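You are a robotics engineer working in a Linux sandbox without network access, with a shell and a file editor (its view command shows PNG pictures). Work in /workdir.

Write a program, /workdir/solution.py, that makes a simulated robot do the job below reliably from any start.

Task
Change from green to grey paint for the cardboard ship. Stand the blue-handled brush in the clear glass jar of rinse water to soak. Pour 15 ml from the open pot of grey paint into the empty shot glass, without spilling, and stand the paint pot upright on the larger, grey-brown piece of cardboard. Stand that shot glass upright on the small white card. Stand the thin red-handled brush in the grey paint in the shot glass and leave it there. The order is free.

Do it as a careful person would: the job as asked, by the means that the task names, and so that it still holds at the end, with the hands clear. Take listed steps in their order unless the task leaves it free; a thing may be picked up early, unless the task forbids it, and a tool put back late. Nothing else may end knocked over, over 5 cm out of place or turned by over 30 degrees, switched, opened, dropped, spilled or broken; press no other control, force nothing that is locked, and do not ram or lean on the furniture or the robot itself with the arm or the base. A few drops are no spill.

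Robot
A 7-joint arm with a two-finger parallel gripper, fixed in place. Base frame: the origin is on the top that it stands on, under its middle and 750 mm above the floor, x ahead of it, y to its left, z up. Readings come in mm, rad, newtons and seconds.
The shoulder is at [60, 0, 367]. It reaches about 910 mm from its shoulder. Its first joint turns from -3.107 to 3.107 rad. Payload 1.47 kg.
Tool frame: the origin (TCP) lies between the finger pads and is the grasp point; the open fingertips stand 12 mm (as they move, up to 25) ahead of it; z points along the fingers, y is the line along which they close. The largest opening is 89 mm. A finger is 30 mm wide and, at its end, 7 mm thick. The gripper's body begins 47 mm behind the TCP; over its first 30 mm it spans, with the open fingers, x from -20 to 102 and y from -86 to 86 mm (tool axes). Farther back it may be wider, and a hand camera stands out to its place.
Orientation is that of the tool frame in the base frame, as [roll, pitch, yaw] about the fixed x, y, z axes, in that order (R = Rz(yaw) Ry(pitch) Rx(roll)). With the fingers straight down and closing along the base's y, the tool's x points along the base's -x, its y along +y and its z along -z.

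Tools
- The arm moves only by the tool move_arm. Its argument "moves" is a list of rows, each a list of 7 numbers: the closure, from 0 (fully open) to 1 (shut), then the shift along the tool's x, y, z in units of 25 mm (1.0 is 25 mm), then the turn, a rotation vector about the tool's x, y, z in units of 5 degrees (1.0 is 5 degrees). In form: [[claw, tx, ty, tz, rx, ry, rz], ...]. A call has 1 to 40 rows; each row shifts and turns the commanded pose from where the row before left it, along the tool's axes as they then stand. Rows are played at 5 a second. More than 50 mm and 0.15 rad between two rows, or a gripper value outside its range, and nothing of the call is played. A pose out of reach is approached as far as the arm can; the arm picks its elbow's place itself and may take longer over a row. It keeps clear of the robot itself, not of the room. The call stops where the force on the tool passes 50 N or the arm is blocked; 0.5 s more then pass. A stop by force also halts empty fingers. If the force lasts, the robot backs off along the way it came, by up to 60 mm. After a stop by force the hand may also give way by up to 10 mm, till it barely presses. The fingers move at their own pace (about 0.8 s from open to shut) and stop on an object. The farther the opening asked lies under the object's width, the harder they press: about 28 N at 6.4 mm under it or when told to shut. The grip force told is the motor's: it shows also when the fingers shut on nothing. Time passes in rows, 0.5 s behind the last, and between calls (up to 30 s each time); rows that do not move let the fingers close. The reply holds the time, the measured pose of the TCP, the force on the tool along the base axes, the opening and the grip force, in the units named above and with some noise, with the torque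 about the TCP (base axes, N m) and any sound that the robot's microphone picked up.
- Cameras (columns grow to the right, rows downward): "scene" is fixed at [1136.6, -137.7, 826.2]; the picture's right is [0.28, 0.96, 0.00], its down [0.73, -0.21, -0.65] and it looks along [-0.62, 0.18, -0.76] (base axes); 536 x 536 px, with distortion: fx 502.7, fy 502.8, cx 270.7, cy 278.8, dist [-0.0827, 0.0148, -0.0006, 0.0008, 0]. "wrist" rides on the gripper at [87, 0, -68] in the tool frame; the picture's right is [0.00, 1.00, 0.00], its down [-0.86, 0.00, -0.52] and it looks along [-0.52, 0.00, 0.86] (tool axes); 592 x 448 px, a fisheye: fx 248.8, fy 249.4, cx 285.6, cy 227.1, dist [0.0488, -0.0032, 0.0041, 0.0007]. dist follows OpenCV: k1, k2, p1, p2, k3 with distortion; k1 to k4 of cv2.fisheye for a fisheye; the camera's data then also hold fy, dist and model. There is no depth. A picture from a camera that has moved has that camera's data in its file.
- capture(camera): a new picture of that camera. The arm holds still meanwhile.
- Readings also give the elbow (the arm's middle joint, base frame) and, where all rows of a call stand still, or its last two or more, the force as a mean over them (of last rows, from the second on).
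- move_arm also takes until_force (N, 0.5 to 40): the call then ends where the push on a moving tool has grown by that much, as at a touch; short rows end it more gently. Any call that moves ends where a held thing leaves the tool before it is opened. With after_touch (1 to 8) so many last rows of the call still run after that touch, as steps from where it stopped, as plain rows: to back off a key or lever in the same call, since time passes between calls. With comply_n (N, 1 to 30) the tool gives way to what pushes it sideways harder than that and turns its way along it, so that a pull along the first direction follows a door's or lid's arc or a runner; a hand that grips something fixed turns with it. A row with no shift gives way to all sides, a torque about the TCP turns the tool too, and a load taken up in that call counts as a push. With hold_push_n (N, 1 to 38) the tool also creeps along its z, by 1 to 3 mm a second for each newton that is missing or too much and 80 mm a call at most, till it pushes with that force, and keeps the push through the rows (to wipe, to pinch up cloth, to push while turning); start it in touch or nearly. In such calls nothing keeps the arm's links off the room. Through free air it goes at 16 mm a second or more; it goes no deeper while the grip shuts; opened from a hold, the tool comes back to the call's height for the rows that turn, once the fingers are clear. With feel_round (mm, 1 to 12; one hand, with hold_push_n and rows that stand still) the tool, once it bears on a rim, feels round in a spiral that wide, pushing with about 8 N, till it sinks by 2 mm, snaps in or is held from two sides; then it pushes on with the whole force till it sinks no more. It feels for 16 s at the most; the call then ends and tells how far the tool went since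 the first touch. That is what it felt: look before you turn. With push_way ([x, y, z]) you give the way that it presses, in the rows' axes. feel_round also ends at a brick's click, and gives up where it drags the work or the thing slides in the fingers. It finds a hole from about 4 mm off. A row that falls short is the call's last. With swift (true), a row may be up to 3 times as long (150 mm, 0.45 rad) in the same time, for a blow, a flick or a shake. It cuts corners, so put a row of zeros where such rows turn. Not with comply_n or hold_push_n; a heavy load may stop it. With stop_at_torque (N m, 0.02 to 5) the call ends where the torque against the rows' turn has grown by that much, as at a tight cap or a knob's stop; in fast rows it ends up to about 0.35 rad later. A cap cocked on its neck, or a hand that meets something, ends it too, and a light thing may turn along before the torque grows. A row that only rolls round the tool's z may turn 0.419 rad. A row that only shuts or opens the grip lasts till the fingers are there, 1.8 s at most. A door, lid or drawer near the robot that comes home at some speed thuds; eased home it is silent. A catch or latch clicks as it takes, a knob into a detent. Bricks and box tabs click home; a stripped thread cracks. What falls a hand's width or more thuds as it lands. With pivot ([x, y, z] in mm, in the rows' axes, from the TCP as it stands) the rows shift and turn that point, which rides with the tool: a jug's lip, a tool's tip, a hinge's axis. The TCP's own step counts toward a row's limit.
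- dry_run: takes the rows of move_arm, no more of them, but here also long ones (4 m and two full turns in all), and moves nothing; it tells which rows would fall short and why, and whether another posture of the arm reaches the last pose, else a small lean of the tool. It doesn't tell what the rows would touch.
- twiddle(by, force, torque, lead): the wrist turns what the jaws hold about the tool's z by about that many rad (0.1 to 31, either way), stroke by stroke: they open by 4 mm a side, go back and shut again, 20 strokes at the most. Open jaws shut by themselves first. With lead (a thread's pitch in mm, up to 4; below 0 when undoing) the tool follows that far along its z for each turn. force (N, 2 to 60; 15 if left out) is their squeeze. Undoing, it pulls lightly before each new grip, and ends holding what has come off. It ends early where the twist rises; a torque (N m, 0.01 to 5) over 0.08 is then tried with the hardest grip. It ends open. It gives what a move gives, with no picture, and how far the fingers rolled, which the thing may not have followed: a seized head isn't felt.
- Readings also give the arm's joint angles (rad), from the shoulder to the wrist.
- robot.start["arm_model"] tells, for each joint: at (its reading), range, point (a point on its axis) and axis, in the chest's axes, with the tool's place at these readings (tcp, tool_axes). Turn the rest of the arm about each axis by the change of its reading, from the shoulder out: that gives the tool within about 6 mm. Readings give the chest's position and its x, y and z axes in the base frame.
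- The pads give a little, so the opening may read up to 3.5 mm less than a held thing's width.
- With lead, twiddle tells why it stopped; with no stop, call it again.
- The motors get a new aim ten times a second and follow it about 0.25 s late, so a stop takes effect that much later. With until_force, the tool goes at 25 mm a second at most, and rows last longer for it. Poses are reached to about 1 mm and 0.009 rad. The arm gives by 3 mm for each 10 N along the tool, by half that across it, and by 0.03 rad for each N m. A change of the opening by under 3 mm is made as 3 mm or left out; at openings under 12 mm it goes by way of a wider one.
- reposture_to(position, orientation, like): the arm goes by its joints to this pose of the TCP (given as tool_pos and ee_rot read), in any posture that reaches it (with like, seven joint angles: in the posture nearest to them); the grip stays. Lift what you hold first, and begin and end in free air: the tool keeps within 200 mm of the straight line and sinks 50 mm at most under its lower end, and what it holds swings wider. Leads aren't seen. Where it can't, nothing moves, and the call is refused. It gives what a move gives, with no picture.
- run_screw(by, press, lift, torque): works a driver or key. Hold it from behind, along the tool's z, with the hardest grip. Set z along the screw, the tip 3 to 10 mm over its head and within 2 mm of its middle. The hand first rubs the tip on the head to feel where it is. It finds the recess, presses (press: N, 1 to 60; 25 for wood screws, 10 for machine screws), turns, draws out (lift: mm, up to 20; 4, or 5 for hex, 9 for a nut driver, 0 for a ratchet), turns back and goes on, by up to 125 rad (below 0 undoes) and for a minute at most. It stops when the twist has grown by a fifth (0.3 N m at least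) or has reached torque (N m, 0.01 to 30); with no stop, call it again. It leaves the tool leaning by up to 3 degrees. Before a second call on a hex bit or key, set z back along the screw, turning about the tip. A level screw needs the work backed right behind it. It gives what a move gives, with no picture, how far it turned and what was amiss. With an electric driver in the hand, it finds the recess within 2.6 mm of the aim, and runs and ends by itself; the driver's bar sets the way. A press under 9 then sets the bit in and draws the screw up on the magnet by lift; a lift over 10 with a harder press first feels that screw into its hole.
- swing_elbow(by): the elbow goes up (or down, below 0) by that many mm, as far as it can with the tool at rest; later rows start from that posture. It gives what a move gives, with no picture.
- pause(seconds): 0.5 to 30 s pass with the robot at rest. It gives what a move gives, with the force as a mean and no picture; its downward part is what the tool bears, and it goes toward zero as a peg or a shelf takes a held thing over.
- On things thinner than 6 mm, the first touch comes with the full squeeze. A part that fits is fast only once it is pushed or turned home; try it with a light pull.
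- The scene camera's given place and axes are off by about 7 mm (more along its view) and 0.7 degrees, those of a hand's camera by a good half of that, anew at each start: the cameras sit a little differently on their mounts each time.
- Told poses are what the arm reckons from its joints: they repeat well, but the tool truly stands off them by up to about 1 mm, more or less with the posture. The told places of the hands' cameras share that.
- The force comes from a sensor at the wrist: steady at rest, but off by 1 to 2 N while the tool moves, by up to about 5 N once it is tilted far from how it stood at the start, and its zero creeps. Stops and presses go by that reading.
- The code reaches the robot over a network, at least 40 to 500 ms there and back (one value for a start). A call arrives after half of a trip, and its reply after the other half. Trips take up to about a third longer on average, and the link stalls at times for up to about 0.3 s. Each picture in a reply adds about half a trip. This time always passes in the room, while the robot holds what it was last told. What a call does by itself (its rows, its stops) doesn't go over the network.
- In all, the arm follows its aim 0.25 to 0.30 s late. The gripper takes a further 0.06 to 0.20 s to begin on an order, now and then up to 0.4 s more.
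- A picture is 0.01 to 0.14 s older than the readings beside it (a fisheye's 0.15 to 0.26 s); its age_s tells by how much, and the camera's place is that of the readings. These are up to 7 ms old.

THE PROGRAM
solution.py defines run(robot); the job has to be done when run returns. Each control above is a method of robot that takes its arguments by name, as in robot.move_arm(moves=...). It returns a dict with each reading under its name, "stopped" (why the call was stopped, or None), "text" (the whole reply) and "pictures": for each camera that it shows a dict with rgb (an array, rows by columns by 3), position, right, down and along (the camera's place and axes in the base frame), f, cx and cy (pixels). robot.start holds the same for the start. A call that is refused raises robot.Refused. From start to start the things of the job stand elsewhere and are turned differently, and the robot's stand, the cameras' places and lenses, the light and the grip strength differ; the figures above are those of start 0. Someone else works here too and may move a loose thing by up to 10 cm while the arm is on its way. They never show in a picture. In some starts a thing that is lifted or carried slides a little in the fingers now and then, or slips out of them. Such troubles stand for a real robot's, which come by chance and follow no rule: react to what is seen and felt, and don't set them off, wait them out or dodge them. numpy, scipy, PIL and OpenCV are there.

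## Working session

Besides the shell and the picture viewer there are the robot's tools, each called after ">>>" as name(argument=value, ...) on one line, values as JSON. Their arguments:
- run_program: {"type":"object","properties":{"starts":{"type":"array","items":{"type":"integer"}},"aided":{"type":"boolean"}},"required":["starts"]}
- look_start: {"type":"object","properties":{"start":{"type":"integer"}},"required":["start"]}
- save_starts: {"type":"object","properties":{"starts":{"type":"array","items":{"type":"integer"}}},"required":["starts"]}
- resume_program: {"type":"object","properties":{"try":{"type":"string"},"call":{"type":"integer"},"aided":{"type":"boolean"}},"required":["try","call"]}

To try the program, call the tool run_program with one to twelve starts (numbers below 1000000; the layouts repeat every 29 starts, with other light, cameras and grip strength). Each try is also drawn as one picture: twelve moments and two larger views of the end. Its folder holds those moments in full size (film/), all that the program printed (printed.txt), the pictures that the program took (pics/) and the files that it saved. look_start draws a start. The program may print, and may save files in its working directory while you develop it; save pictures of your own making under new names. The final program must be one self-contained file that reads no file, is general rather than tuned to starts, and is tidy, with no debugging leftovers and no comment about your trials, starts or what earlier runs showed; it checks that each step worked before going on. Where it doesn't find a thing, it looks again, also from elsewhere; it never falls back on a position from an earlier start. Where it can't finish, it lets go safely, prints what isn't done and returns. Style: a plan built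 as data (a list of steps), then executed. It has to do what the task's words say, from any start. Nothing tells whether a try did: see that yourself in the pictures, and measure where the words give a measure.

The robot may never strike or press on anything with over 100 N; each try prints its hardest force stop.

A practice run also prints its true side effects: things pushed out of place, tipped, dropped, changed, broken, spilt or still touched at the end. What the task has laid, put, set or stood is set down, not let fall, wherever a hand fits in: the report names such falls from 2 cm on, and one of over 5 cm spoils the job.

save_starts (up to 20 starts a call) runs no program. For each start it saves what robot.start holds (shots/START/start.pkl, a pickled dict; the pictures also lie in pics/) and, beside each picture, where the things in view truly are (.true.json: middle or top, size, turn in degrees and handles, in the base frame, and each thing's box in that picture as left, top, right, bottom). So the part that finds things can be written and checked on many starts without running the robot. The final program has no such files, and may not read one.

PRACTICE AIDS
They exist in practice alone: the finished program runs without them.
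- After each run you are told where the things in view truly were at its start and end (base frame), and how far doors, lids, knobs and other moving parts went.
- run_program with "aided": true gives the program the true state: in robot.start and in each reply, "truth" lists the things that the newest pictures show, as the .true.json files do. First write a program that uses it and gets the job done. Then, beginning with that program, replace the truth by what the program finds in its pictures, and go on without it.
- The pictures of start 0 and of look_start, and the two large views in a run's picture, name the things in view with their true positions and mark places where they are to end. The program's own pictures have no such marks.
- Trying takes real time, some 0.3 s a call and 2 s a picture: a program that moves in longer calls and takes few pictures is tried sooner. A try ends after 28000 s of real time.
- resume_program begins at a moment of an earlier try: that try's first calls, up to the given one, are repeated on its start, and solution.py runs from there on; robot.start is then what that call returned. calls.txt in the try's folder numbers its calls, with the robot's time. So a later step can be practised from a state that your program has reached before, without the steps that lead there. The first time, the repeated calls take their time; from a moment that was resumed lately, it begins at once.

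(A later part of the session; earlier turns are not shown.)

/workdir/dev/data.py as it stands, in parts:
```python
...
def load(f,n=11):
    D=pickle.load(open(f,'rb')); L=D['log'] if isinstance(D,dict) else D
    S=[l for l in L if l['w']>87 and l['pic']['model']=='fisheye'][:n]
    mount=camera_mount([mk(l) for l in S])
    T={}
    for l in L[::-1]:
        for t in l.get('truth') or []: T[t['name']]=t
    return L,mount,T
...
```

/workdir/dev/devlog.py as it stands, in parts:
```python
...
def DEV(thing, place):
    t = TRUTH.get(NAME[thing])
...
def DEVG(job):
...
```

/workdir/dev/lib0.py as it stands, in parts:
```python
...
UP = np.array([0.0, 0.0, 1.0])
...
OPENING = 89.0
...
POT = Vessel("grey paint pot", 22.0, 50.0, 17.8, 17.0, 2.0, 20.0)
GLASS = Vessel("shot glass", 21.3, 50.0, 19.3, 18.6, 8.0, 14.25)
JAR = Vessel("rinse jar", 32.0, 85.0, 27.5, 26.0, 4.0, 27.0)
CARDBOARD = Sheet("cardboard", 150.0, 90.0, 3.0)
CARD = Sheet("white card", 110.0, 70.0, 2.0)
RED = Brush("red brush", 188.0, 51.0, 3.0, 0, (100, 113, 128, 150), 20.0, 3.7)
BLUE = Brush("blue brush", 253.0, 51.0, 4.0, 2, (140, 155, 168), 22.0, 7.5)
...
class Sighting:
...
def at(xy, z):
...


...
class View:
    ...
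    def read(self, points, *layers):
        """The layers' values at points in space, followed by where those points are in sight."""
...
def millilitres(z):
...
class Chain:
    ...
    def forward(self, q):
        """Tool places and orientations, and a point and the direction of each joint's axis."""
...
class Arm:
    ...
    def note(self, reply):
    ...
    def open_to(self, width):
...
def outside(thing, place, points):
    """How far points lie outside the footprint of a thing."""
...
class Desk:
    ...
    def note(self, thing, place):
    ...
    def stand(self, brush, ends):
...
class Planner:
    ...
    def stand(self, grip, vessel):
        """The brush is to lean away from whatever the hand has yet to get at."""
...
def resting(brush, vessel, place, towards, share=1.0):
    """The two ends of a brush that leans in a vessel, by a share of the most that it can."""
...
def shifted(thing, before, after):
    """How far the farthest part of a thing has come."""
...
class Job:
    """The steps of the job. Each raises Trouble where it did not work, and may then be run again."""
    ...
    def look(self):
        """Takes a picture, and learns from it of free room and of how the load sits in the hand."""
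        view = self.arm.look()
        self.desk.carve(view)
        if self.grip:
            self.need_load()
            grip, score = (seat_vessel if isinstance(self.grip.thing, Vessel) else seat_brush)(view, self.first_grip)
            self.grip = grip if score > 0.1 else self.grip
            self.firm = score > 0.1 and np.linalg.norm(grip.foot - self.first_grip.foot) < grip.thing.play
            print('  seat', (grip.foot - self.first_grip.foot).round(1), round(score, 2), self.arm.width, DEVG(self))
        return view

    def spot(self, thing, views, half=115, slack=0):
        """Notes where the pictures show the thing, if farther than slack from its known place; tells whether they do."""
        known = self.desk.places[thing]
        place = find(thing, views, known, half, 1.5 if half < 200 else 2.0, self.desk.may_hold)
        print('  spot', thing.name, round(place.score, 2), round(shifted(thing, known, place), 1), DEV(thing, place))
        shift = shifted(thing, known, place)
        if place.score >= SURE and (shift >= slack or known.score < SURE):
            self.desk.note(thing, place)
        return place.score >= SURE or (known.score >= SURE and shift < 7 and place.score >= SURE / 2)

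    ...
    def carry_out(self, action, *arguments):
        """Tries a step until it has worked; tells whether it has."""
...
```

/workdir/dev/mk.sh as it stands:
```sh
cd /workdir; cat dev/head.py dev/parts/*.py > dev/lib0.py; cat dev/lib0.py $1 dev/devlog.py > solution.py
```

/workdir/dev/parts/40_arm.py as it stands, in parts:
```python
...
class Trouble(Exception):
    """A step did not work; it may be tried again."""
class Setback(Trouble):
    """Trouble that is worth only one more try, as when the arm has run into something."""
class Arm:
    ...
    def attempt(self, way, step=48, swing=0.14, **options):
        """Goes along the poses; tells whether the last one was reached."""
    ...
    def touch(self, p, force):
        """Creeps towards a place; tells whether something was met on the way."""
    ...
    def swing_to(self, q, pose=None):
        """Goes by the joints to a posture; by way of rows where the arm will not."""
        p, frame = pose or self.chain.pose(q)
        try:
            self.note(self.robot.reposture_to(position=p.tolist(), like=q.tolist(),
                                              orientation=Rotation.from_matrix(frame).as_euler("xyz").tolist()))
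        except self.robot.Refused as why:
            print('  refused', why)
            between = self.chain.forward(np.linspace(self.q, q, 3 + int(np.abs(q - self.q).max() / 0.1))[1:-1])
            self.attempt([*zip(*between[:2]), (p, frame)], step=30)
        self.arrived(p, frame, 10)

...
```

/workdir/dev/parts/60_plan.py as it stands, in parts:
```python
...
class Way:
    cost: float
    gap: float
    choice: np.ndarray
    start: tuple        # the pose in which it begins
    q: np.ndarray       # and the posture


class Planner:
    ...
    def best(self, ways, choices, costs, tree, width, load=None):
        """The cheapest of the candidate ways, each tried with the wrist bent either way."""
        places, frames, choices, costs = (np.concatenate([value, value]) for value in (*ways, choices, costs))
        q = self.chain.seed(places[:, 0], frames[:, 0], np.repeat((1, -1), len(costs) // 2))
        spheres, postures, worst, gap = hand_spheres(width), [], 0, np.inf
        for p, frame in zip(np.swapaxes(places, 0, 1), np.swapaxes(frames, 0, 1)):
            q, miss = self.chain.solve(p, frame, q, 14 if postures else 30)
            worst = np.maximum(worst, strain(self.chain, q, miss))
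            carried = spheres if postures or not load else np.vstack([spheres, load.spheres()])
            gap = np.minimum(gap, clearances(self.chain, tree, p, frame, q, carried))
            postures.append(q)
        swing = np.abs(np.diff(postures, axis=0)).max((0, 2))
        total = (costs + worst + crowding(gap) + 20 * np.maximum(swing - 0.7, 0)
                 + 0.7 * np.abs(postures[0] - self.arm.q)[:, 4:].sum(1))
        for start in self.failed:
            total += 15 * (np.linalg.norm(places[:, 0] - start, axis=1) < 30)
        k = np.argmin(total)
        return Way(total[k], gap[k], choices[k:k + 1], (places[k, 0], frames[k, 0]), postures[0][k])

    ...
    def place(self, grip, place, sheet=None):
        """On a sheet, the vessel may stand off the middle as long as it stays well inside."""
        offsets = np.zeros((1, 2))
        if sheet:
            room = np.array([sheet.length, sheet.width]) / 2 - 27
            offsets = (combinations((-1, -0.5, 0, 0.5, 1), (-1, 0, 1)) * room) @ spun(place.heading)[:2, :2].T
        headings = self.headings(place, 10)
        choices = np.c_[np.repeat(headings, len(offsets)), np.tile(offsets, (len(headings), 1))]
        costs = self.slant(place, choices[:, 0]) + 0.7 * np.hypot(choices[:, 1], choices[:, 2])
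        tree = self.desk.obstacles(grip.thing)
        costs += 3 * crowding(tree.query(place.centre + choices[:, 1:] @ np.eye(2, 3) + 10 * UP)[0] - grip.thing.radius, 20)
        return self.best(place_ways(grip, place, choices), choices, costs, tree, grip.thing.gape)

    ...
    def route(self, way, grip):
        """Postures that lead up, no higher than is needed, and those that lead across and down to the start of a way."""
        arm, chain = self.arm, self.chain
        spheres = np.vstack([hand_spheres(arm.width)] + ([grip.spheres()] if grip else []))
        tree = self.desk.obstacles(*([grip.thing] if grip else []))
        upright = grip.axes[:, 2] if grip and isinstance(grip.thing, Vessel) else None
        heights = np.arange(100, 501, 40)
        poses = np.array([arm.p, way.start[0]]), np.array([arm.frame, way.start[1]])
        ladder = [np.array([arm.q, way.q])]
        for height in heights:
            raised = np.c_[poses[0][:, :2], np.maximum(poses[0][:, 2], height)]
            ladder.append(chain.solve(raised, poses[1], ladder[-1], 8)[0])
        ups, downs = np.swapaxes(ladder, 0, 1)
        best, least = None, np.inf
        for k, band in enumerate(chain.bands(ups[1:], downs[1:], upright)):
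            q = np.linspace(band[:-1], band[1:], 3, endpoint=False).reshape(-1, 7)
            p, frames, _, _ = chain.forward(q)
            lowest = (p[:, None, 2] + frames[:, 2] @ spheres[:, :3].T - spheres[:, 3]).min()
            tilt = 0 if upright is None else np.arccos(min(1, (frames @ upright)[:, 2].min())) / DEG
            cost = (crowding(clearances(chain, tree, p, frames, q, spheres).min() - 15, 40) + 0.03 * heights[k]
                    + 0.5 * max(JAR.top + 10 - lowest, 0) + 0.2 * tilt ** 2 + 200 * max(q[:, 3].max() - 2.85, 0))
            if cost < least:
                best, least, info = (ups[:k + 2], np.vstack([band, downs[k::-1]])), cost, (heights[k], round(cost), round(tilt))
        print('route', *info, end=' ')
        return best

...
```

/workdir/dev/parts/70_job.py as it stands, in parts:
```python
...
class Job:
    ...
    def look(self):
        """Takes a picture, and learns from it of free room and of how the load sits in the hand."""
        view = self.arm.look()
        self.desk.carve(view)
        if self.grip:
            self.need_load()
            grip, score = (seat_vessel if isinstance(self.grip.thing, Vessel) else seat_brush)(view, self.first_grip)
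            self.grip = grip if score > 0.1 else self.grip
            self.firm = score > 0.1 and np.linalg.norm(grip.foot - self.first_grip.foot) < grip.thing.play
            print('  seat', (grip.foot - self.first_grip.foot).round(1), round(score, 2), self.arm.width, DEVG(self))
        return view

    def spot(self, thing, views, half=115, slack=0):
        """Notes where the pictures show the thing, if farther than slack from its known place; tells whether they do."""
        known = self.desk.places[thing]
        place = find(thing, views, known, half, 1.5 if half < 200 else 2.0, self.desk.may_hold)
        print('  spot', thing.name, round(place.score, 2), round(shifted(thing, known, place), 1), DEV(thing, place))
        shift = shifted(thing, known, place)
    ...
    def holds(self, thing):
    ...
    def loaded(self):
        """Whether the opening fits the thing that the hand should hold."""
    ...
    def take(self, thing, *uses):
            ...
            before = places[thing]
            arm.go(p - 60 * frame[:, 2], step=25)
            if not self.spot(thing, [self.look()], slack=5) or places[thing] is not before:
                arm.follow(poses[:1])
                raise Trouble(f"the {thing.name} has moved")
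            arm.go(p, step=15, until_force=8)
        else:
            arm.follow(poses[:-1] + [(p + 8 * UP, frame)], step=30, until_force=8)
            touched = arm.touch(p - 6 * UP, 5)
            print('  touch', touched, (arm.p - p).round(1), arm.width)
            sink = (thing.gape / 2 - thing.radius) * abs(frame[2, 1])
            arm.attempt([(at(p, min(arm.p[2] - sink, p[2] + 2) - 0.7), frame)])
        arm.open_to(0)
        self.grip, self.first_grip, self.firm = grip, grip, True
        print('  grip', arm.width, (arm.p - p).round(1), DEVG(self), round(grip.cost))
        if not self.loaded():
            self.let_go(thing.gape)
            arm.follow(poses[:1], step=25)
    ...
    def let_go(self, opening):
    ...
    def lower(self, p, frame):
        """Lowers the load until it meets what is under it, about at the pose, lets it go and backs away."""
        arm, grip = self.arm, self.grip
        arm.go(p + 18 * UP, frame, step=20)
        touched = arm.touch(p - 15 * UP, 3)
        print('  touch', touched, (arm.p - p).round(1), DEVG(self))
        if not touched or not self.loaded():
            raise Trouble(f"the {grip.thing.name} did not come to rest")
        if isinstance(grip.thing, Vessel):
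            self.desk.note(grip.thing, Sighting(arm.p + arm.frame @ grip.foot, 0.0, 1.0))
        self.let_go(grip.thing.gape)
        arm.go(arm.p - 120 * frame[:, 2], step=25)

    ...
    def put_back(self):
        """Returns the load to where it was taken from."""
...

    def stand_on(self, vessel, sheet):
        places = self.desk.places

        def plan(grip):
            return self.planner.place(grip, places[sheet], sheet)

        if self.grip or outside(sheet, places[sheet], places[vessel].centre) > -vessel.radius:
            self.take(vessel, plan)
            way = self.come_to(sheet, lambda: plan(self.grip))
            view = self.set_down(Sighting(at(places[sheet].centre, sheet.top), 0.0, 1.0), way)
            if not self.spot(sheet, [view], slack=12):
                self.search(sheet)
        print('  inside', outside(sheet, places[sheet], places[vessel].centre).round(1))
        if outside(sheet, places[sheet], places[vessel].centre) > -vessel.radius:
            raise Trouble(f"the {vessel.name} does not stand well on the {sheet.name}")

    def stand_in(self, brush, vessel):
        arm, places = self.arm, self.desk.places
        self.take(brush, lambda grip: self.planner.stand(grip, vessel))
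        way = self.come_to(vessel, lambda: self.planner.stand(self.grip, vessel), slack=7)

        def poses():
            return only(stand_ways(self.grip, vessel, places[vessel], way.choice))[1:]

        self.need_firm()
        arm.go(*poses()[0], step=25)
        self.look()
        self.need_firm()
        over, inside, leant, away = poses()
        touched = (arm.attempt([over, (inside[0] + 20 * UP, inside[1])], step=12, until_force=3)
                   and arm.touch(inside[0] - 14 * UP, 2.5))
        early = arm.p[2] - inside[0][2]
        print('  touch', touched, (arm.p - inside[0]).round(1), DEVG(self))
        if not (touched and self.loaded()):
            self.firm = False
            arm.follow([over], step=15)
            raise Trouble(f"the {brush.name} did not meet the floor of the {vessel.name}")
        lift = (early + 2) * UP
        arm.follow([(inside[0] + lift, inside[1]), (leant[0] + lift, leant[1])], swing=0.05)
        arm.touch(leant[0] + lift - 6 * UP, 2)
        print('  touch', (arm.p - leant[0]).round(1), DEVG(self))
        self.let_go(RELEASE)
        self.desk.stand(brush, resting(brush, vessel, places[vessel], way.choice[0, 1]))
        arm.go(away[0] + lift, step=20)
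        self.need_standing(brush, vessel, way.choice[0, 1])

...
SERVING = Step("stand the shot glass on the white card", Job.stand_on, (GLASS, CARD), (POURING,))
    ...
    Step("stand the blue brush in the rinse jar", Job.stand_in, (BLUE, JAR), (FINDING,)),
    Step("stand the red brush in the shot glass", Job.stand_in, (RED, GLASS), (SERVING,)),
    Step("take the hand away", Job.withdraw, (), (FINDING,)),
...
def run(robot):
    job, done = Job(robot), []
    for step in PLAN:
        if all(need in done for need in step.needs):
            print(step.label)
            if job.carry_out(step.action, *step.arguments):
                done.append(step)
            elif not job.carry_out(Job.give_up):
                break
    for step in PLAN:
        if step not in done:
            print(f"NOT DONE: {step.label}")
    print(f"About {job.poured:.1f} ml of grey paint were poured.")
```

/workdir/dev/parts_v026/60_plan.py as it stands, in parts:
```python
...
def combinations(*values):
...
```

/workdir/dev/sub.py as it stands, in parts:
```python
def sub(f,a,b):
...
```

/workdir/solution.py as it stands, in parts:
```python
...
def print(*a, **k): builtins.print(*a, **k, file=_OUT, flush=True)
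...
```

```bash
cd /workdir/dev; python3 - <<'E'
import pickle
D=pickle.load(open('/workdir/runs/033_start55/log.pkl','rb'))
for t in D['trace'][-32:-14]: print(t['n'],t['name'],t['tool_pos'],t['gripper_width'])
E
cat lib0.py > ../solution.py; cat >> ../solution.py <<'E'

THINGS = (CARDBOARD, CARD, POT, JAR, GLASS, RED)
def run(robot):
    job = Job(robot)
    job.arm.open_to(60)
    job.carry_out(Job.find_things)
    job.desk.note(BLUE, Sighting(job.desk.places[JAR].centre, 0.0, 1.0))
    job.desk.stand(BLUE, resting(BLUE, JAR, job.desk.places[JAR], 0.0))
    job.carry_out(Job.stand_in, RED, GLASS)
    job.carry_out(Job.withdraw)
E
sed -i 's/DEVG(self)/""/; s/DEV(thing, place)/""/; s/^\( *\)print(.*$/\1pass/' ../solution.py
```

```text
163 reposture_to [294.9, 80.3, 144.5] 19.8
164 move_arm [294.9, 80.3, 144.7] 19.8
165 capture None None
166 move_arm [254.4, 71.0, 32.7] 19.8
167 move_arm [254.5, 70.3, 26.6] 19.8
168 move_arm [254.6, 70.3, 26.5] 19.8
169 move_arm [254.8, 71.3, 25.3] 6.1
170 move_arm [254.8, 70.8, 50.3] 6.1
171 capture None None
172 move_arm [254.6, 70.7, 50.0] 6.1
173 reposture_to [263.8, 74.5, 103.6] 6.1
174 reposture_to [260.6, 73.2, 143.7] 6.1
175 reposture_to [254.7, 70.5, 220.3] 6.1
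176 reposture_to [254.4, 71.1, 299.9] 6.1
177 reposture_to [367.9, 196.6, 300.2] 6.1
178 reposture_to [440.0, 364.1, 300.2] 6.1
179 reposture_to [324.8, 655.8, 300.6] 6.1
180 reposture_to [325.1, 656.5, 197.4] 6.1
```

>>> resume_program(try="033_start55", call=174)

```text
start 55: the program ran to its end; ended at 536 s after 103 calls; force stops 0; side effects: none; picture: runs/039_start55/film.png
truly, at the start (base frame, mm): flat paint brush middle [397.0, 286.0, 4.0], turned -130.0 degrees; rinse jar middle [474.0, -74.0, 43.0], turned -51.0 degrees; grey paint pot middle [392.0, 494.0, 25.0], turned -81.0 degrees; empty shot glass middle [552.0, 586.0, 25.0], turned -16.0 degrees; cardboard test panel middle [224.0, 392.0, 1.0], turned 60.0 degrees; white name card middle [501.0, 672.0, 1.0], turned 79.0 degrees; round paint brush middle [257.0, 81.0, 3.0], turned 69.0 degrees
truly, at the end (base frame, mm): flat paint brush middle [511.0, -82.0, 113.0], turned 169.0 degrees; rinse jar middle [474.0, -74.0, 43.0], turned -51.0 degrees; grey paint pot middle [226.0, 393.0, 27.0], turned -169.0 degrees; empty shot glass middle [503.0, 672.0, 26.0], turned -17.0 degrees; cardboard test panel middle [224.0, 392.0, 1.0], turned 60.0 degrees; white name card middle [501.0, 672.0, 1.0], turned 79.0 degrees; round paint brush middle [525.0, 705.0, 87.0], turned -124.0 degrees; red flag middle [634.0, 303.0, 188.0], turned -141.0 degrees; shot glass of paint middle [603.0, 420.0, 25.0], turned -135.0 degrees
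truly, parts that move: gun turret turns from 0 (shut) to 70 (open) degrees: 45 at the start, 45 to 45 on the way, 45 at the end; dryer switch slides from 0 (shut) to 22 (open) mm: -0 at the start, -0 to -0 on the way, -0 at the end; glue gun switch slides from 0 (shut) to 12 (open) mm: 0 at the start, 0 to 0 on the way, 0 at the end; glue gun trigger slides from 0 (shut) to 11 (open) mm: -0 at the start, -0 to -0 on the way, -0 at the end
```

```bash
cd /workdir/dev; sh mk.sh
```

```text
(no output)
```

```bash
cd /workdir/dev; python3 - <<'E'
import pickle
D=pickle.load(open('/workdir/runs/032_start55/log.pkl','rb'))
def show(name,a,b):
    for t in D['trace']:
        if a<=t['n']<=b and t['tool_pos']:
            x=[x for x in t['truth'] or [] if x['name']==name]
            print(t['n'],t['clock'],t['name'][:4],[round(v) for v in t['tool_pos']],t['gripper_width'],[round(v,1) for v in t['force']],(x[0]['centre'],x[0].get('tilt')) if x else None)
show('grey paint pot',76,81)
n=[t['n'] for t in D['trace'] if t['gripper_width'] and t['gripper_width']>70 and t['n']>100][0]
show('grey paint pot',n-3,n+1)
show('round paint brush',191,195)
n=[t['n'] for t in D['trace'] if t['gripper_width'] and t['gripper_width']>45 and t['n']>222][0]
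show('round paint brush',n-3,n+1)
E
```

```text
77 141.4 move [392, 496, 141] 43.3 [0.0, -0.2, -0.6] ([392.0, 495.0, 136.0], 0)
78 143.3 repo [443, 608, 139] 5.3 [0.2, 0.1, -0.4] ([436.0, 625.0, 25.0], 0)
79 144.4 move [443, 608, 139] 0.0 [0.2, -0.2, -0.4] ([436.0, 625.0, 25.0], 0)
80 146.6 move [443, 608, 139] 80.6 [0.1, 0.1, -0.4] ([436.0, 625.0, 25.0], 0)
81 148.8 repo [344, 556, 152] 80.2 [0.1, 0.4, -0.5] ([436.0, 625.0, 25.0], 0)
119 236.5 move [228, 389, 103] 42.9 [-0.2, -0.5, -0.6] ([226.0, 389.0, 98.0], 0)
120 237.8 move [228, 390, 51] 42.9 [0.0, 0.0, -0.4] ([226.0, 390.0, 46.0], 0)
121 241.4 move [228, 390, 32] 42.9 [0.0, -0.3, 0.0] ([226.0, 390.0, 27.0], 0)
122 242.9 move [228, 390, 32] 80.2 [0.0, 0.1, -0.1] ([226.0, 390.0, 27.0], 0)
123 244.7 move [144, 407, 117] 80.2 [0.3, -0.2, -0.6] ([226.0, 390.0, 27.0], 0)
191 382.9 repo [264, 74, 104] 6.1 [-0.2, -0.2, -0.6] ([266.0, 84.0, 81.0], 1)
192 384.1 repo [261, 73, 144] 6.1 [-0.5, -0.2, -0.4] ([263.0, 83.0, 121.0], 0)
193 386.1 repo [254, 70, 220] 0.0 [0.1, -0.3, -0.6] ([240.0, 70.0, 3.0], 90)
194 387.2 move [254, 70, 220] 0.0 [-0.1, -0.4, -0.6] ([240.0, 70.0, 3.0], 90)
195 388.7 move [254, 70, 220] 20.1 [0.0, -0.3, -0.7] ([240.0, 70.0, 3.0], 90)
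229 455.2 move [502, 671, 113] 6.1 [-0.4, -0.3, 0.5] ([513.0, 688.0, 101.0], 90)
230 457.5 move [514, 691, 111] 6.1 [-0.4, -0.5, -0.2] ([523.0, 704.0, 93.0], 90)
231 459.2 move [514, 691, 107] 6.1 [-0.4, -0.3, 0.4] ([523.0, 704.0, 89.0], 90)
232 460.9 move [514, 691, 107] 50.2 [-0.5, -0.6, -0.4] ([525.0, 707.0, 87.0], 89)
233 462.4 move [482, 640, 146] 50.2 [-0.2, -0.8, -0.5] ([525.0, 707.0, 87.0], 89)
```

```bash
cd /workdir/dev; cp -r parts parts_v033; python3 - <<'E'
import re
from sub import sub
for f in ('40_arm','60_plan','62_seat','70_job'):
    s=open(f'parts/{f}.py').read()
    s=re.sub(r"^ *print\(('  |'route'|np\.abs).*\n",'',s,flags=re.M)
    open(f'parts/{f}.py','w').write(s)
sub('40_arm.py','except self.robot.Refused as why:','except self.robot.Refused:')
sub('60_plan.py','best, least, info = (ups[:k + 2], np.vstack([band, downs[k::-1]])), cost, (heights[k], round(cost), round(tilt))','best, least = (ups[:k + 2], np.vstack([band, downs[k::-1]])), cost')
sub('60_plan.py','    gap: float\n    choice','    choice')
sub('60_plan.py','Way(total[k], gap[k], ','Way(total[k], ')
sub('60_plan.py','''        offsets = np.zeros((1, 2))
''','''        shifts = np.zeros((1, 2))
''')
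sub('60_plan.py','offsets = (combinations((-1, -0.5','shifts = (combinations((-1, -0.5')
sub('60_plan.py','np.repeat(headings, len(offsets)), np.tile(offsets, ','np.repeat(headings, len(shifts)), np.tile(shifts, ')
sub('70_job.py','''            touched = arm.touch(p - 6 * UP, 5)
''','''            arm.touch(p - 6 * UP, 5)
''')
sub('70_job.py','''        touched = arm.touch(p - 15 * UP, 3)
        if not touched or not self.loaded():''','''        if not (arm.touch(p - 15 * UP, 3) and self.loaded()):''')
sub('70_job.py','''    def stand_on(self, vessel, sheet):
        places''','''    def stands_on(self, vessel, sheet):
        return outside(sheet, self.desk.places[sheet], self.desk.places[vessel].centre) < -vessel.radius

    def need_on(self, vessel, sheet):
        if not self.stands_on(vessel, sheet):
            raise Trouble(f"the {vessel.name} does not stand well on the {sheet.name}")

    def stand_on(self, vessel, sheet):
        """Stands the vessel on the sheet, unless it is there already."""
        places''')
sub('70_job.py','if self.grip or outside(sheet, places[sheet], places[vessel].centre) > -vessel.radius:','if self.holds(vessel) or not self.stands_on(vessel, sheet):')
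sub('70_job.py','''        if outside(sheet, places[sheet], places[vessel].centre) > -vessel.radius:
            raise Trouble(f"the {vessel.name} does not stand well on the {sheet.name}")
''','''        self.need_on(vessel, sheet)
''')
sub('70_job.py','''    def stand_in(self, brush, vessel):
        arm, places = self.arm, self.desk.places
''','''    def stand_in(self, brush, vessel, sheet=None):
        """Stands the brush in the vessel, which has to be on the sheet if one is named."""
        arm, places = self.arm, self.desk.places
        if sheet:
            self.stand_on(vessel, sheet)
''')
sub('70_job.py','''self.planner.stand(self.grip, vessel), slack=7)
''','''self.planner.stand(self.grip, vessel), slack=7)
        if sheet:
            self.need_on(vessel, sheet)
''')
sub('70_job.py','(RED, GLASS), (SERVING,)','(RED, GLASS, CARD), (SERVING,)')
sub('70_job.py','''        if self.grip:
            self.put_back()


@dataclass''','''        if self.grip:
            self.put_back()

    def let_down(self):
        """Lowers what the hand still holds, right where it is, and lets it go once it rests."""
        arm = self.arm
        if not arm.touch(at(arm.p, 0), 3):
            raise Setback("there is nothing to put the load on")
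        self.let_go(OPENING)
        arm.attempt([(arm.p - 100 * arm.frame[:, 2], arm.frame)], step=25)


@dataclass''')
sub('70_job.py','''            elif not job.carry_out(Job.give_up):
                break''','''            elif not job.carry_out(Job.give_up):
                job.carry_out(Job.let_down)
                break''')
E
sed -n '/def recover/,$p' parts/70_job.py; cat mk.sh mklib.sh
```

```text
    def recover(self):
        """After trouble: notes a load that is gone, and puts down one that has slid far."""
        if self.way:
            self.planner.failed.append(self.way.start[0])
        if self.grip:
            self.arm.open_to(0)
            if not self.loaded():
                self.desk.lose(self.grip.thing, self.arm.p)
                self.grip = None
            elif not self.firm:
                self.put_back()

    def carry_out(self, action, *arguments):
        """Tries a step until it has worked; tells whether it has."""
        failures = 0
        while failures < ATTEMPTS:
            try:
                if failures:
                    self.recover()
                action(self, *arguments)
                return True
            except (Trouble, self.arm.robot.Refused) as trouble:
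                print(f"  {trouble}")
                failures += ATTEMPTS // 2 if isinstance(trouble, Setback) else 1
        return False

    def give_up(self):
        """Puts down what the hand holds."""
        self.recover()
        if self.grip:
            self.put_back()

    def let_down(self):
        """Lowers what the hand still holds, right where it is, and lets it go once it rests."""
        arm = self.arm
        if not arm.touch(at(arm.p, 0), 3):
            raise Setback("there is nothing to put the load on")
        self.let_go(OPENING)
        arm.attempt([(arm.p - 100 * arm.frame[:, 2], arm.frame)], step=25)


@dataclass(frozen=True)
class Step:
    label: str
    action: object
    arguments: tuple = ()
    needs: tuple = ()       # the steps that have to be done before it


FINDING = Step("find the things on the desk", Job.find_things)
POURING = Step("pour 15 ml of grey paint into the shot glass", Job.pour, (15.0,), (FINDING,))
SERVING = Step("stand the shot glass on the white card", Job.stand_on, (GLASS, CARD), (POURING,))
PLAN = [
    FINDING,
    POURING,
    Step("stand the paint pot on the cardboard", Job.stand_on, (POT, CARDBOARD), (POURING,)),
    SERVING,
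    Step("stand the blue brush in the rinse jar", Job.stand_in, (BLUE, JAR), (FINDING,)),
    Step("stand the red brush in the shot glass", Job.stand_in, (RED, GLASS, CARD), (SERVING,)),
    Step("take the hand away", Job.withdraw, (), (FINDING,)),
]


def run(robot):
    job, done = Job(robot), []
    for step in PLAN:
        if all(need in done for need in step.needs):
            print(step.label)
            if job.carry_out(step.action, *step.arguments):
                done.append(step)
            elif not job.carry_out(Job.give_up):
                job.carry_out(Job.let_down)
                break
    for step in PLAN:
        if step not in done:
            print(f"NOT DONE: {step.label}")
    print(f"About {job.poured:.1f} ml of grey paint were poured.")
cd /workdir; cat dev/head.py dev/parts/*.py > dev/lib0.py; cat dev/lib0.py $1 dev/devlog.py > solution.py
cd /workdir; cat dev/head.py dev/parts/*.py > dev/lib0.py
```

```bash
cd /workdir/dev; cat >> devlog.py <<'E'
def _after(owner, name, report):
    f = owner[name] if isinstance(owner, dict) else getattr(owner, name)
    def g(*a, **k):
        r = f(*a, **k); report(r, *a); return r
    g.__name__ = name
    if isinstance(owner, dict): owner[name] = g
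    else: setattr(owner, name, g)
_JOB = []
_after(Job, '__init__', lambda r, j, robot: _JOB.append(j))
_after(globals(), 'find', lambda r, th, v, known, *a: print('  spot', th.name, round(r.score, 2), round(shifted(th, known, r), 1), DEV(th, r)))
for _n in ('seat_vessel', 'seat_brush'):
    _after(globals(), _n, lambda r, v, g: print('  seat', (r[0].foot - g.foot).round(1), round(r[1], 2), v.width, 'before:', DEVG(_JOB[0])))
_after(globals(), 'paint_level', lambda r, *a: print('  poured', round(_JOB[0].tilt, 1), round(millilitres(r[0]), 1), round(r[1], 2)))
_after(globals(), 'stands_in', lambda r, *a: print('  stands', r))
_after(Planner, 'route', lambda r, P, way, g: print('  way', round(way.cost), way.q.round(1), 'top', P.chain.forward(r[1])[0][:, 2].max().round()))
_after(Arm, 'touch', lambda r, a, p, f: print('  touch', r, (a.p - p).round(1), DEVG(_JOB[0]) if _JOB[0].grip else ''))
E
sh mk.sh; python3 -m pyflakes lib0.py 2>&1 | head; python3 - <<'E'
import ast,re,collections
s=open('/workdir/dev/lib0.py').read(); t=ast.parse(s)
names=collections.Counter(re.findall(r'\b\w+\b',s))
for n in ast.walk(t):
    if isinstance(n,(ast.FunctionDef,ast.ClassDef)) and names[n.name]<2: print('unused',n.name)
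    if isinstance(n,ast.Name) and isinstance(n.ctx,ast.Store) and names[n.id]<2: print('unused var',n.id)
    if isinstance(n,ast.Attribute) and isinstance(n.ctx,ast.Store) and names[n.attr]<2: print('unused attr',n.attr)
print(max(map(len,s.splitlines())), sum(len(l)>130 for l in s.splitlines()), len(s.splitlines()))
E
grep -n "print" lib0.py
```

```text
python3.13: No module named pyflakes
133 4 1605
721:    """How far points lie outside the footprint of a thing."""
1551:                print(f"  {trouble}")
1596:            print(step.label)
1604:            print(f"NOT DONE: {step.label}")
1605:    print(f"About {job.poured:.1f} ml of grey paint were poured.")
```

>>> run_program(starts=[62,63,64,65,66,67,68,69], aided=true)

```text
start 62: the program ran to its end; ended at 351 s after 167 calls; force stops 0; side effects: none; picture: runs/040_start62/film.png
truly, at the start (base frame, mm): flat paint brush middle [537.0, -110.0, 4.0], turned -7.0 degrees; rinse jar middle [212.0, -225.0, 43.0], turned -94.0 degrees; grey paint pot middle [598.0, 95.0, 25.0], turned 167.0 degrees; empty shot glass middle [554.0, 19.0, 25.0], turned -28.0 degrees; cardboard test panel middle [472.0, 109.0, 1.0], turned 172.0 degrees; white name card middle [881.0, 90.0, 1.0], turned 148.0 degrees; round paint brush middle [313.0, -73.0, 3.0], turned -94.0 degrees; red flag middle [662.0, -234.0, 188.0], turned 174.0 degrees; green paint bottle cap middle [215.0, -410.0, 100.0], turned 180.0 degrees; red paint pot cap middle [135.0, -210.0, 48.0], turned 180.0 degrees; green paint bottle middle [215.0, -410.0, 52.0], turned 180.0 degrees; cardboard ship middle [684.0, -235.0, 93.0], turned 174.0 degrees
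truly, at the end (base frame, mm): flat paint brush middle [215.0, -262.0, 113.0], turned 92.0 degrees; rinse jar middle [212.0, -225.0, 43.0], turned -94.0 degrees; grey paint pot middle [475.0, 109.0, 27.0], turned -166.0 degrees; empty shot glass middle [883.0, 90.0, 26.0], turned -67.0 degrees; cardboard test panel middle [472.0, 109.0, 1.0], turned 172.0 degrees; white name card middle [881.0, 90.0, 1.0], turned 148.0 degrees; round paint brush middle [922.0, 95.0, 87.0], turned -175.0 degrees; red flag middle [662.0, -234.0, 188.0], turned 174.0 degrees; shot glass of paint middle [724.0, -129.0, 25.0], turned 180.0 degrees; cardboard ship middle [684.0, -235.0, 93.0], turned 174.0 degrees
truly, parts that move: gun turret turns from 0 (shut) to 70 (open) degrees: 45 at the start, 45 to 45 on the way, 45 at the end; dryer switch slides from 0 (shut) to 22 (open) mm: -0 at the start, -0 to -0 on the way, -0 at the end
About 14.5 ml of grey paint were poured.
cpu 85 calls 167 pics 40

start 63: the program ran to its end; ended at 343 s after 189 calls; force stops 0; side effects: none; picture: runs/040_start63/film.png
truly, at the start (base frame, mm): flat paint brush middle [498.0, 408.0, 4.0], turned -137.0 degrees; rinse jar middle [488.0, 144.0, 43.0], turned -84.0 degrees; grey paint pot middle [419.0, 518.0, 25.0], turned -58.0 degrees; empty shot glass middle [484.0, 581.0, 25.0], turned -28.0 degrees; cardboard test panel middle [206.0, 291.0, 1.0], turned -152.0 degrees; white name card middle [561.0, 632.0, 1.0], turned -83.0 degrees; round paint brush middle [279.0, 150.0, 3.0], turned -102.0 degrees; red flag middle [669.0, 338.0, 188.0], turned -140.0 degrees; shot glass of paint middle [638.0, 456.0, 25.0], turned -135.0 degrees
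truly, at the end (base frame, mm): flat paint brush middle [525.0, 138.0, 112.0], turned 168.0 degrees; rinse jar middle [488.0, 144.0, 43.0], turned -84.0 degrees; grey paint pot middle [207.0, 290.0, 27.0], turned 77.0 degrees; empty shot glass middle [560.0, 633.0, 26.0], turned -103.0 degrees; cardboard test panel middle [206.0, 291.0, 1.0], turned -152.0 degrees; white name card middle [561.0, 632.0, 1.0], turned -83.0 degrees; round paint brush middle [585.0, 663.0, 88.0], turned -128.0 degrees; red flag middle [669.0, 338.0, 188.0], turned -140.0 degrees; red paint pot cap middle [279.0, -18.0, 48.0], turned -135.0 degrees
truly, parts that move: dryer switch slides from 0 (shut) to 22 (open) mm: -0 at the start, -0 to -0 on the way, -0 at the end; glue gun switch slides from 0 (shut) to 12 (open) mm: 0 at the start, 0 to 0 on the way, 0 at the end; hot glue stick in the gun slides from 0 (shut) to 46 (open) mm: 0 at the start, 0 to 0 on the way, 0 at the end; glue gun trigger slides from 0 (shut) to 11 (open) mm: -0 at the start, -0 to -0 on the way, -0 at the end; gun turret turns from 0 (shut) to 70 (open) degrees: 45 at the start, 45 to 45 on the way, 45 at the end
About 15.1 ml of grey paint were poured.
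cpu 88 calls 189 pics 45

start 64: the program ran to its end; ended at 415 s after 182 calls; force stops 0; side effects: none; picture: runs/040_start64/film.png
truly, at the start (base frame, mm): flat paint brush middle [530.0, 274.0, 4.0], turned -35.0 degrees; rinse jar middle [465.0, 113.0, 43.0], turned 28.0 degrees; grey paint pot middle [334.0, 494.0, 25.0], turned 174.0 degrees; empty shot glass middle [570.0, 545.0, 25.0], turned 78.0 degrees; cardboard test panel middle [206.0, 340.0, 1.0], turned 144.0 degrees; white name card middle [441.0, 600.0, 1.0], turned -46.0 degrees; round paint brush middle [287.0, 187.0, 3.0], turned -115.0 degrees; red flag middle [740.0, 409.0, 188.0], turned -140.0 degrees; red paint pot cap middle [350.0, 53.0, 48.0], turned -135.0 degrees; red paint pot middle [350.0, 53.0, 25.0], turned -135.0 degrees; green paint bottle cap middle [548.0, -32.0, 100.0], turned -135.0 degrees; green paint bottle middle [548.0, -32.0, 52.0], turned -135.0 degrees; grey paint pot cap middle [438.0, -14.0, 6.0], turned -135.0 degrees; cardboard ship middle [756.0, 424.0, 93.0], turned -140.0 degrees
truly, at the end (base frame, mm): flat paint brush middle [501.0, 122.0, 113.0], turned -167.0 degrees; rinse jar middle [465.0, 113.0, 43.0], turned 28.0 degrees; grey paint pot middle [208.0, 339.0, 27.0], turned 59.0 degrees; empty shot glass middle [442.0, 601.0, 26.0], turned 106.0 degrees; cardboard test panel middle [206.0, 340.0, 1.0], turned 144.0 degrees; white name card middle [441.0, 600.0, 1.0], turned -46.0 degrees; round paint brush middle [462.0, 635.0, 87.0], turned -122.0 degrees; red paint pot cap middle [350.0, 53.0, 48.0], turned -135.0 degrees; red paint pot middle [350.0, 53.0, 25.0], turned -135.0 degrees; red flag middle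 [740.0, 409.0, 188.0], turned -140.0 degrees
truly, parts that move: dryer switch slides from 0 (shut) to 22 (open) mm: -0 at the start, -0 to -0 on the way, -0 at the end; hot glue stick in the gun slides from 0 (shut) to 46 (open) mm: 0 at the start, 0 to 0 on the way, 0 at the end; glue gun trigger slides from 0 (shut) to 11 (open) mm: -0 at the start, -0 to -0 on the way, -0 at the end; glue gun switch slides from 0 (shut) to 12 (open) mm: 0 at the start, 0 to 0 on the way, 0 at the end; gun turret turns from 0 (shut) to 70 (open) degrees: 45 at the start, 45 to 45 on the way, 45 at the end
About 14.3 ml of grey paint were poured.
cpu 87 calls 182 pics 45

start 65: the program ran to its end; ended at 369 s after 198 calls; force stops 0; side effects: none; picture: runs/040_start65/film.png
truly, at the start (base frame, mm): flat paint brush middle [476.0, 416.0, 4.0], turned 66.0 degrees; rinse jar middle [469.0, 142.0, 43.0], turned -143.0 degrees; grey paint pot middle [337.0, 517.0, 25.0], turned 50.0 degrees; empty shot glass middle [510.0, 680.0, 25.0], turned 44.0 degrees; cardboard test panel middle [231.0, 383.0, 1.0], turned -98.0 degrees; white name card middle [593.0, 588.0, 1.0], turned 125.0 degrees; round paint brush middle [291.0, 187.0, 3.0], turned -91.0 degrees; red paint pot cap middle [315.0, 18.0, 48.0], turned -135.0 degrees; green paint bottle cap middle [513.0, -67.0, 100.0], turned -135.0 degrees; red paint pot middle [315.0, 18.0, 25.0], turned -135.0 degrees; grey paint pot cap middle [403.0, -49.0, 6.0], turned -135.0 degrees; green paint bottle middle [513.0, -67.0, 52.0], turned -135.0 degrees
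truly, at the end (base frame, mm): flat paint brush middle [504.0, 154.0, 113.0], turned -161.0 degrees; rinse jar middle [469.0, 142.0, 43.0], turned -143.0 degrees; grey paint pot middle [227.0, 382.0, 27.0], turned 174.0 degrees; empty shot glass middle [592.0, 592.0, 26.0], turned 51.0 degrees; cardboard test panel middle [231.0, 383.0, 1.0], turned -98.0 degrees; white name card middle [593.0, 588.0, 1.0], turned 125.0 degrees; round paint brush middle [618.0, 622.0, 87.0], turned -131.0 degrees; red paint pot cap middle [315.0, 18.0, 48.0], turned -135.0 degrees; red flag middle [705.0, 374.0, 188.0], turned -140.0 degrees; red paint pot middle [315.0, 18.0, 25.0], turned -135.0 degrees
truly, parts that move: dryer switch slides from 0 (shut) to 22 (open) mm: -0 at the start, -0 to -0 on the way, -0 at the end; hot glue stick in the gun slides from 0 (shut) to 46 (open) mm: 0 at the start, 0 to 0 on the way, 0 at the end; glue gun trigger slides from 0 (shut) to 11 (open) mm: -0 at the start, -0 to -0 on the way, -0 at the end; glue gun switch slides from 0 (shut) to 12 (open) mm: 0 at the start, 0 to 0 on the way, 0 at the end; gun turret turns from 0 (shut) to 70 (open) degrees: 45 at the start, 45 to 45 on the way, 45 at the end
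the fingers did not close on the blue brush | About 14.7 ml of grey paint were poured.
cpu 89 calls 198 pics 47

start 66: the program ran to its end; ended at 409 s after 190 calls; force stops 0; side effects: none; picture: runs/040_start66/film.png
truly, at the start (base frame, mm): flat paint brush middle [537.0, -110.0, 4.0], turned -7.0 degrees; rinse jar middle [311.0, -420.0, 43.0], turned -163.0 degrees; grey paint pot middle [237.0, -9.0, 25.0], turned 21.0 degrees; empty shot glass middle [556.0, 39.0, 25.0], turned -132.0 degrees; cardboard test panel middle [393.0, 109.0, 1.0], turned 32.0 degrees; white name card middle [806.0, 105.0, 1.0], turned 142.0 degrees; round paint brush middle [184.0, -137.0, 3.0], turned 167.0 degrees; red flag middle [662.0, -234.0, 188.0], turned 174.0 degrees; green paint bottle cap middle [215.0, -410.0, 100.0], turned 180.0 degrees; cardboard ship middle [684.0, -235.0, 93.0], turned 174.0 degrees; red paint pot cap middle [135.0, -210.0, 48.0], turned 180.0 degrees; green paint bottle middle [215.0, -410.0, 52.0], turned 180.0 degrees; red paint pot middle [135.0, -210.0, 25.0], turned 180.0 degrees; gun turret middle [768.0, -233.0, 99.0], turned to 45.0 degrees (shut 0.0, open 70.0); grey paint pot cap middle [150.0, -320.0, 6.0], turned 180.0 degrees; sponge middle [450.0, -500.0, 16.0]
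truly, at the end (base frame, mm): flat paint brush middle [332.0, -451.0, 114.0], turned 124.0 degrees; rinse jar middle [311.0, -420.0, 43.0], turned -163.0 degrees; grey paint pot middle [392.0, 109.0, 27.0], turned -34.0 degrees; empty shot glass middle [806.0, 106.0, 26.0], turned -154.0 degrees; cardboard test panel middle [393.0, 109.0, 1.0], turned 32.0 degrees; white name card middle [806.0, 105.0, 1.0], turned 142.0 degrees; round paint brush middle [845.0, 112.0, 87.0], turned -172.0 degrees; red flag middle [662.0, -234.0, 188.0], turned 174.0 degrees; shot glass of paint middle [724.0, -129.0, 25.0], turned 180.0 degrees
truly, parts that move: gun turret turns from 0 (shut) to 70 (open) degrees: 45 at the start, 45 to 45 on the way, 45 at the end; dryer switch slides from 0 (shut) to 22 (open) mm: -0 at the start, -0 to -0 on the way, -0 at the end
the fingers did not close on the blue brush | About 14.7 ml of grey paint were poured.
cpu 85 calls 190 pics 43

start 67: the program ran to its end; ended at 381 s after 170 calls; force stops 0; side effects: none; picture: runs/040_start67/film.png
truly, at the start (base frame, mm): flat paint brush middle [647.0, 83.0, 4.0], turned -168.0 degrees; rinse jar middle [245.0, -173.0, 43.0], turned 167.0 degrees; grey paint pot middle [411.0, -36.0, 25.0], turned -48.0 degrees; empty shot glass middle [511.0, 5.0, 25.0], turned 8.0 degrees; cardboard test panel middle [252.0, 20.0, 1.0], turned 23.0 degrees; white name card middle [889.0, -86.0, 1.0], turned -169.0 degrees; round paint brush middle [382.0, -201.0, 3.0], turned 54.0 degrees; red flag middle [662.0, -234.0, 188.0], turned 174.0 degrees
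truly, at the end (base frame, mm): flat paint brush middle [218.0, -200.0, 112.0], turned 49.0 degrees; rinse jar middle [245.0, -173.0, 43.0], turned 167.0 degrees; grey paint pot middle [251.0, 19.0, 27.0], turned 126.0 degrees; empty shot glass middle [876.0, -87.0, 26.0], turned -77.0 degrees; cardboard test panel middle [252.0, 20.0, 1.0], turned 23.0 degrees; white name card middle [889.0, -86.0, 1.0], turned -169.0 degrees; round paint brush middle [915.0, -90.0, 87.0], turned 175.0 degrees; red flag middle [662.0, -234.0, 188.0], turned 174.0 degrees; cardboard ship middle [684.0, -235.0, 93.0], turned 174.0 degrees; shot glass of paint middle [724.0, -129.0, 25.0], turned 180.0 degrees; gun turret middle [768.0, -233.0, 99.0], turned to 45.0 degrees (shut 0.0, open 70.0)
truly, parts that move: dryer switch slides from 0 (shut) to 22 (open) mm: -0 at the start, -0 to -0 on the way, -0 at the end; gun turret turns from 0 (shut) to 70 (open) degrees: 45 at the start, 45 to 45 on the way, 45 at the end
About 14.9 ml of grey paint were poured.
cpu 86 calls 170 pics 40

start 68: the program ran to its end; ended at 415 s after 187 calls; force stops 0; side effects: none; picture: runs/040_start68/film.png
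truly, at the start (base frame, mm): flat paint brush middle [637.0, -110.0, 4.0], turned -7.0 degrees; rinse jar middle [486.0, -400.0, 43.0], turned -16.0 degrees; grey paint pot middle [371.0, 99.0, 25.0], turned 69.0 degrees; empty shot glass middle [837.0, 7.0, 25.0], turned -95.0 degrees; cardboard test panel middle [534.0, 26.0, 1.0], turned 137.0 degrees; white name card middle [812.0, 137.0, 1.0], turned -36.0 degrees; round paint brush middle [221.0, -52.0, 3.0], turned 71.0 degrees; green paint bottle cap middle [315.0, -410.0, 100.0], turned 180.0 degrees; green paint bottle middle [315.0, -410.0, 52.0], turned 180.0 degrees; brush pot middle [225.0, -530.0, 63.0], turned 180.0 degrees; grey paint pot cap middle [250.0, -320.0, 6.0], turned 180.0 degrees; red paint pot cap middle [235.0, -210.0, 48.0], turned 180.0 degrees; hair dryer mains plug middle [110.0, -638.0, 130.0], turned 180.0 degrees; red paint pot middle [235.0, -210.0, 25.0], turned 180.0 degrees; sponge middle [550.0, -500.0, 16.0]
truly, at the end (base frame, mm): flat paint brush middle [523.0, -407.0, 114.0], turned 169.0 degrees; rinse jar middle [486.0, -400.0, 43.0], turned -16.0 degrees; grey paint pot middle [537.0, 26.0, 27.0], turned -71.0 degrees; empty shot glass middle [815.0, 137.0, 26.0], turned -77.0 degrees; cardboard test panel middle [534.0, 26.0, 1.0], turned 137.0 degrees; white name card middle [812.0, 137.0, 1.0], turned -36.0 degrees; round paint brush middle [846.0, 162.0, 88.0], turned -143.0 degrees
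truly, parts that move: dryer switch slides from 0 (shut) to 22 (open) mm: -0 at the start, -0 to -0 on the way, -0 at the end; gun turret turns from 0 (shut) to 70 (open) degrees: 45 at the start, 45 to 45 on the way, 45 at the end
About 15.5 ml of grey paint were poured.
cpu 85 calls 186 pics 45

start 69: the program ran to its end; ended at 409 s after 209 calls; force stops 0; side effects: none; picture: runs/040_start69/film.png
truly, at the start (base frame, mm): flat paint brush middle [792.0, 32.0, 4.0], turned -86.0 degrees; rinse jar middle [657.0, -409.0, 43.0], turned 177.0 degrees; grey paint pot middle [638.0, -9.0, 25.0], turned 10.0 degrees; empty shot glass middle [912.0, 47.0, 25.0], turned 132.0 degrees; cardboard test panel middle [359.0, 107.0, 1.0], turned -133.0 degrees; white name card middle [706.0, 102.0, 1.0], turned -65.0 degrees; round paint brush middle [449.0, -290.0, 3.0], turned -104.0 degrees; red paint pot cap middle [285.0, -210.0, 48.0], turned 180.0 degrees; green paint bottle cap middle [365.0, -410.0, 100.0], turned 180.0 degrees; red paint pot middle [285.0, -210.0, 25.0], turned 180.0 degrees; dryer switch middle [84.0, -215.0, 50.0], slid to -0.0 (shut 0.0, open 22.0); grey paint pot cap middle [300.0, -320.0, 6.0], turned 180.0 degrees; hair dryer middle [127.0, -236.0, 28.0], turned 180.0 degrees; green paint bottle middle [365.0, -410.0, 52.0], turned 180.0 degrees; brush pot middle [275.0, -530.0, 63.0], turned 180.0 degrees; hair dryer cord middle [79.0, -393.0, 8.0]
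truly, at the end (base frame, mm): flat paint brush middle [689.0, -429.0, 112.0], turned 146.0 degrees; rinse jar middle [657.0, -409.0, 43.0], turned 177.0 degrees; grey paint pot middle [357.0, 104.0, 27.0], turned 86.0 degrees; empty shot glass middle [706.0, 104.0, 26.0], turned 153.0 degrees; cardboard test panel middle [359.0, 107.0, 1.0], turned -133.0 degrees; white name card middle [706.0, 102.0, 1.0], turned -65.0 degrees; round paint brush middle [736.0, 129.0, 88.0], turned -141.0 degrees; red paint pot cap middle [285.0, -210.0, 48.0], turned 180.0 degrees; red paint pot middle [285.0, -210.0, 25.0], turned 180.0 degrees
truly, parts that move: dryer switch slides from 0 (shut) to 22 (open) mm: -0 at the start, -0 to -0 on the way, -0 at the end; gun turret turns from 0 (shut) to 70 (open) degrees: 45 at the start, 45 to 45 on the way, 45 at the end
the blue brush has slid in the fingers | About 14.5 ml of grey paint were poured.
cpu 94 calls 209 pics 48
```

```bash
cd /workdir/dev; sed -n '/blue brush in/,/red brush in/p' /workdir/runs/040_start69/dev.txt | cut -c1-130; python3 t_trace.py 040_start69 | cut -c1-200; grep -h "poured" /workdir/runs/040_start6[2-5]/dev.txt | tr -s ' \n' ' '; cat t_last_gauge.py
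```

```text
stand the blue brush in the rinse jar
  way 30 [ 0.1  1.1  0.   1.   0.   1.  -1.6] top 144.0
  spot blue brush 0.96 2.6 err [-1.  1.]
  touch True [-0.1  0.1  7.5] 
  seat [-53.2  -3.5  67.7] 0.18 5.1 before: inhand [-81.2  -0.2   0.2] tilt 1 vs 0
  the blue brush has slid in the fingers
  way 42 [ 0.1  1.1  0.   1.  -0.   1.  -1.6] top 220.0
  touch True [ 0.4  0.2 15.5] inhand [-21.1   1.7 -25.5] tilt 2 vs 19
  way 42 [ 0.1  1.1  0.   1.  -0.   1.  -1.6] top 146.0
  spot blue brush 0.95 83.5 err [-1.2 -1.9]
  way 35 [-0.   1.1  0.   0.9 -0.   1.  -1.7] top 145.0
  spot blue brush 0.96 2.3 err [-1.1  0.4]
  touch True [-0.2  0.1  7.5] 
  seat [ 0.6 -1.3 -3.5] 0.25 7.2 before: inhand [-1.2 -0.4  0.9] tilt 4 vs 0
  way 3 [-0.   0.6 -0.   2.3  0.6 -1.2 -0.1] top 280.0
  seat [-1.3 -1.4  0. ] 0.19 7.2 before: inhand [-3.1  0.4  2.6] tilt 79 vs 78
  spot rinse jar 0.69 0.7 err [-0.2  1.1]
  seat [-1.3 -1.4  0. ] 0.18 7.2 before: inhand [-1.1  1.1  1.1] tilt 78 vs 78
  touch True [ 0.2 -0.2 15.2] inhand [-0.8  0.8  1.5] tilt 78 vs 78
  touch True [-0.4 -0.1  3.2] inhand [-1.  -0.5  1.2] tilt 64 vs 65
  stands True
stand the red brush in the shot glass
== 040_start69
   slide 57 104.3 reposture_to empty shot glass [-11.3   0.4  23.1] -> [-10.6   2.2  20.9] w 41.2 z 300.2 tilt 5
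   moved 136 278.3 move_arm flat paint brush [792.  32.   4.] -86.0 -> [800. -48.   4.] -86.0 tilt 0 d 80.0 tcp [778.  47. 145.] 142.0 -> [788.  46.  34.] 33.0 last seen 134 w 22.4
   slide 168 334.6 reposture_to flat paint brush [-29.    0.1  21.5] -> [-31.3   0.5  22.3] w 7.2 z 279.9 tilt 79
 poured 50 1.8 0.04 poured 60.0 1.3 0.07 poured 70.0 7.2 0.32 poured 75.8 10.7 0.33 poured 78.8 12.8 0.33 poured 80.5 14.5 0.32 About 14.5 ml of grey paint were poured. poured 50 1.3 0.03 poured 60.0 3.7 0.14 poured 69.3 6.5 0.33 poured 75.9 11.8 0.31 poured 78.2 13.1 0.31 poured 79.7 15.1 0.31 About 15.1 ml of grey paint were poured. poured 50 1.3 0.05 poured 60.0 1.6 0.05 poured 70.0 7.0 0.33 poured 76.0 11.0 0.34 poured 78.8 14.1 0.34 poured 79.6 14.3 0.35 About 14.3 ml of grey paint were poured. poured 50 30.5 0.05 poured 60.0 29.8 0.04 poured 70.0 6.7 0.34 poured 76.3 12.0 0.35 poured 78.5 13.3 0.36 poured 80.0 14.7 0.37 About 14.7 ml of grey paint were poured. from data import *
ims=[];lab=[]
for f in sorted(glob.glob('/workdir/runs/02[12]*/log.pkl')):
    L=pickle.load(open(f,'rb'))['log']; g=[l for l in L if 'gauge' in l['tag']]
    if g: ims.append(bgr(g[-1]['pic']['rgb'])[170:400,200:380]); lab.append(f.split('/')[-2][-9:])
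mont(ims,7,'/workdir/view/a.png',1.0,lab)
```

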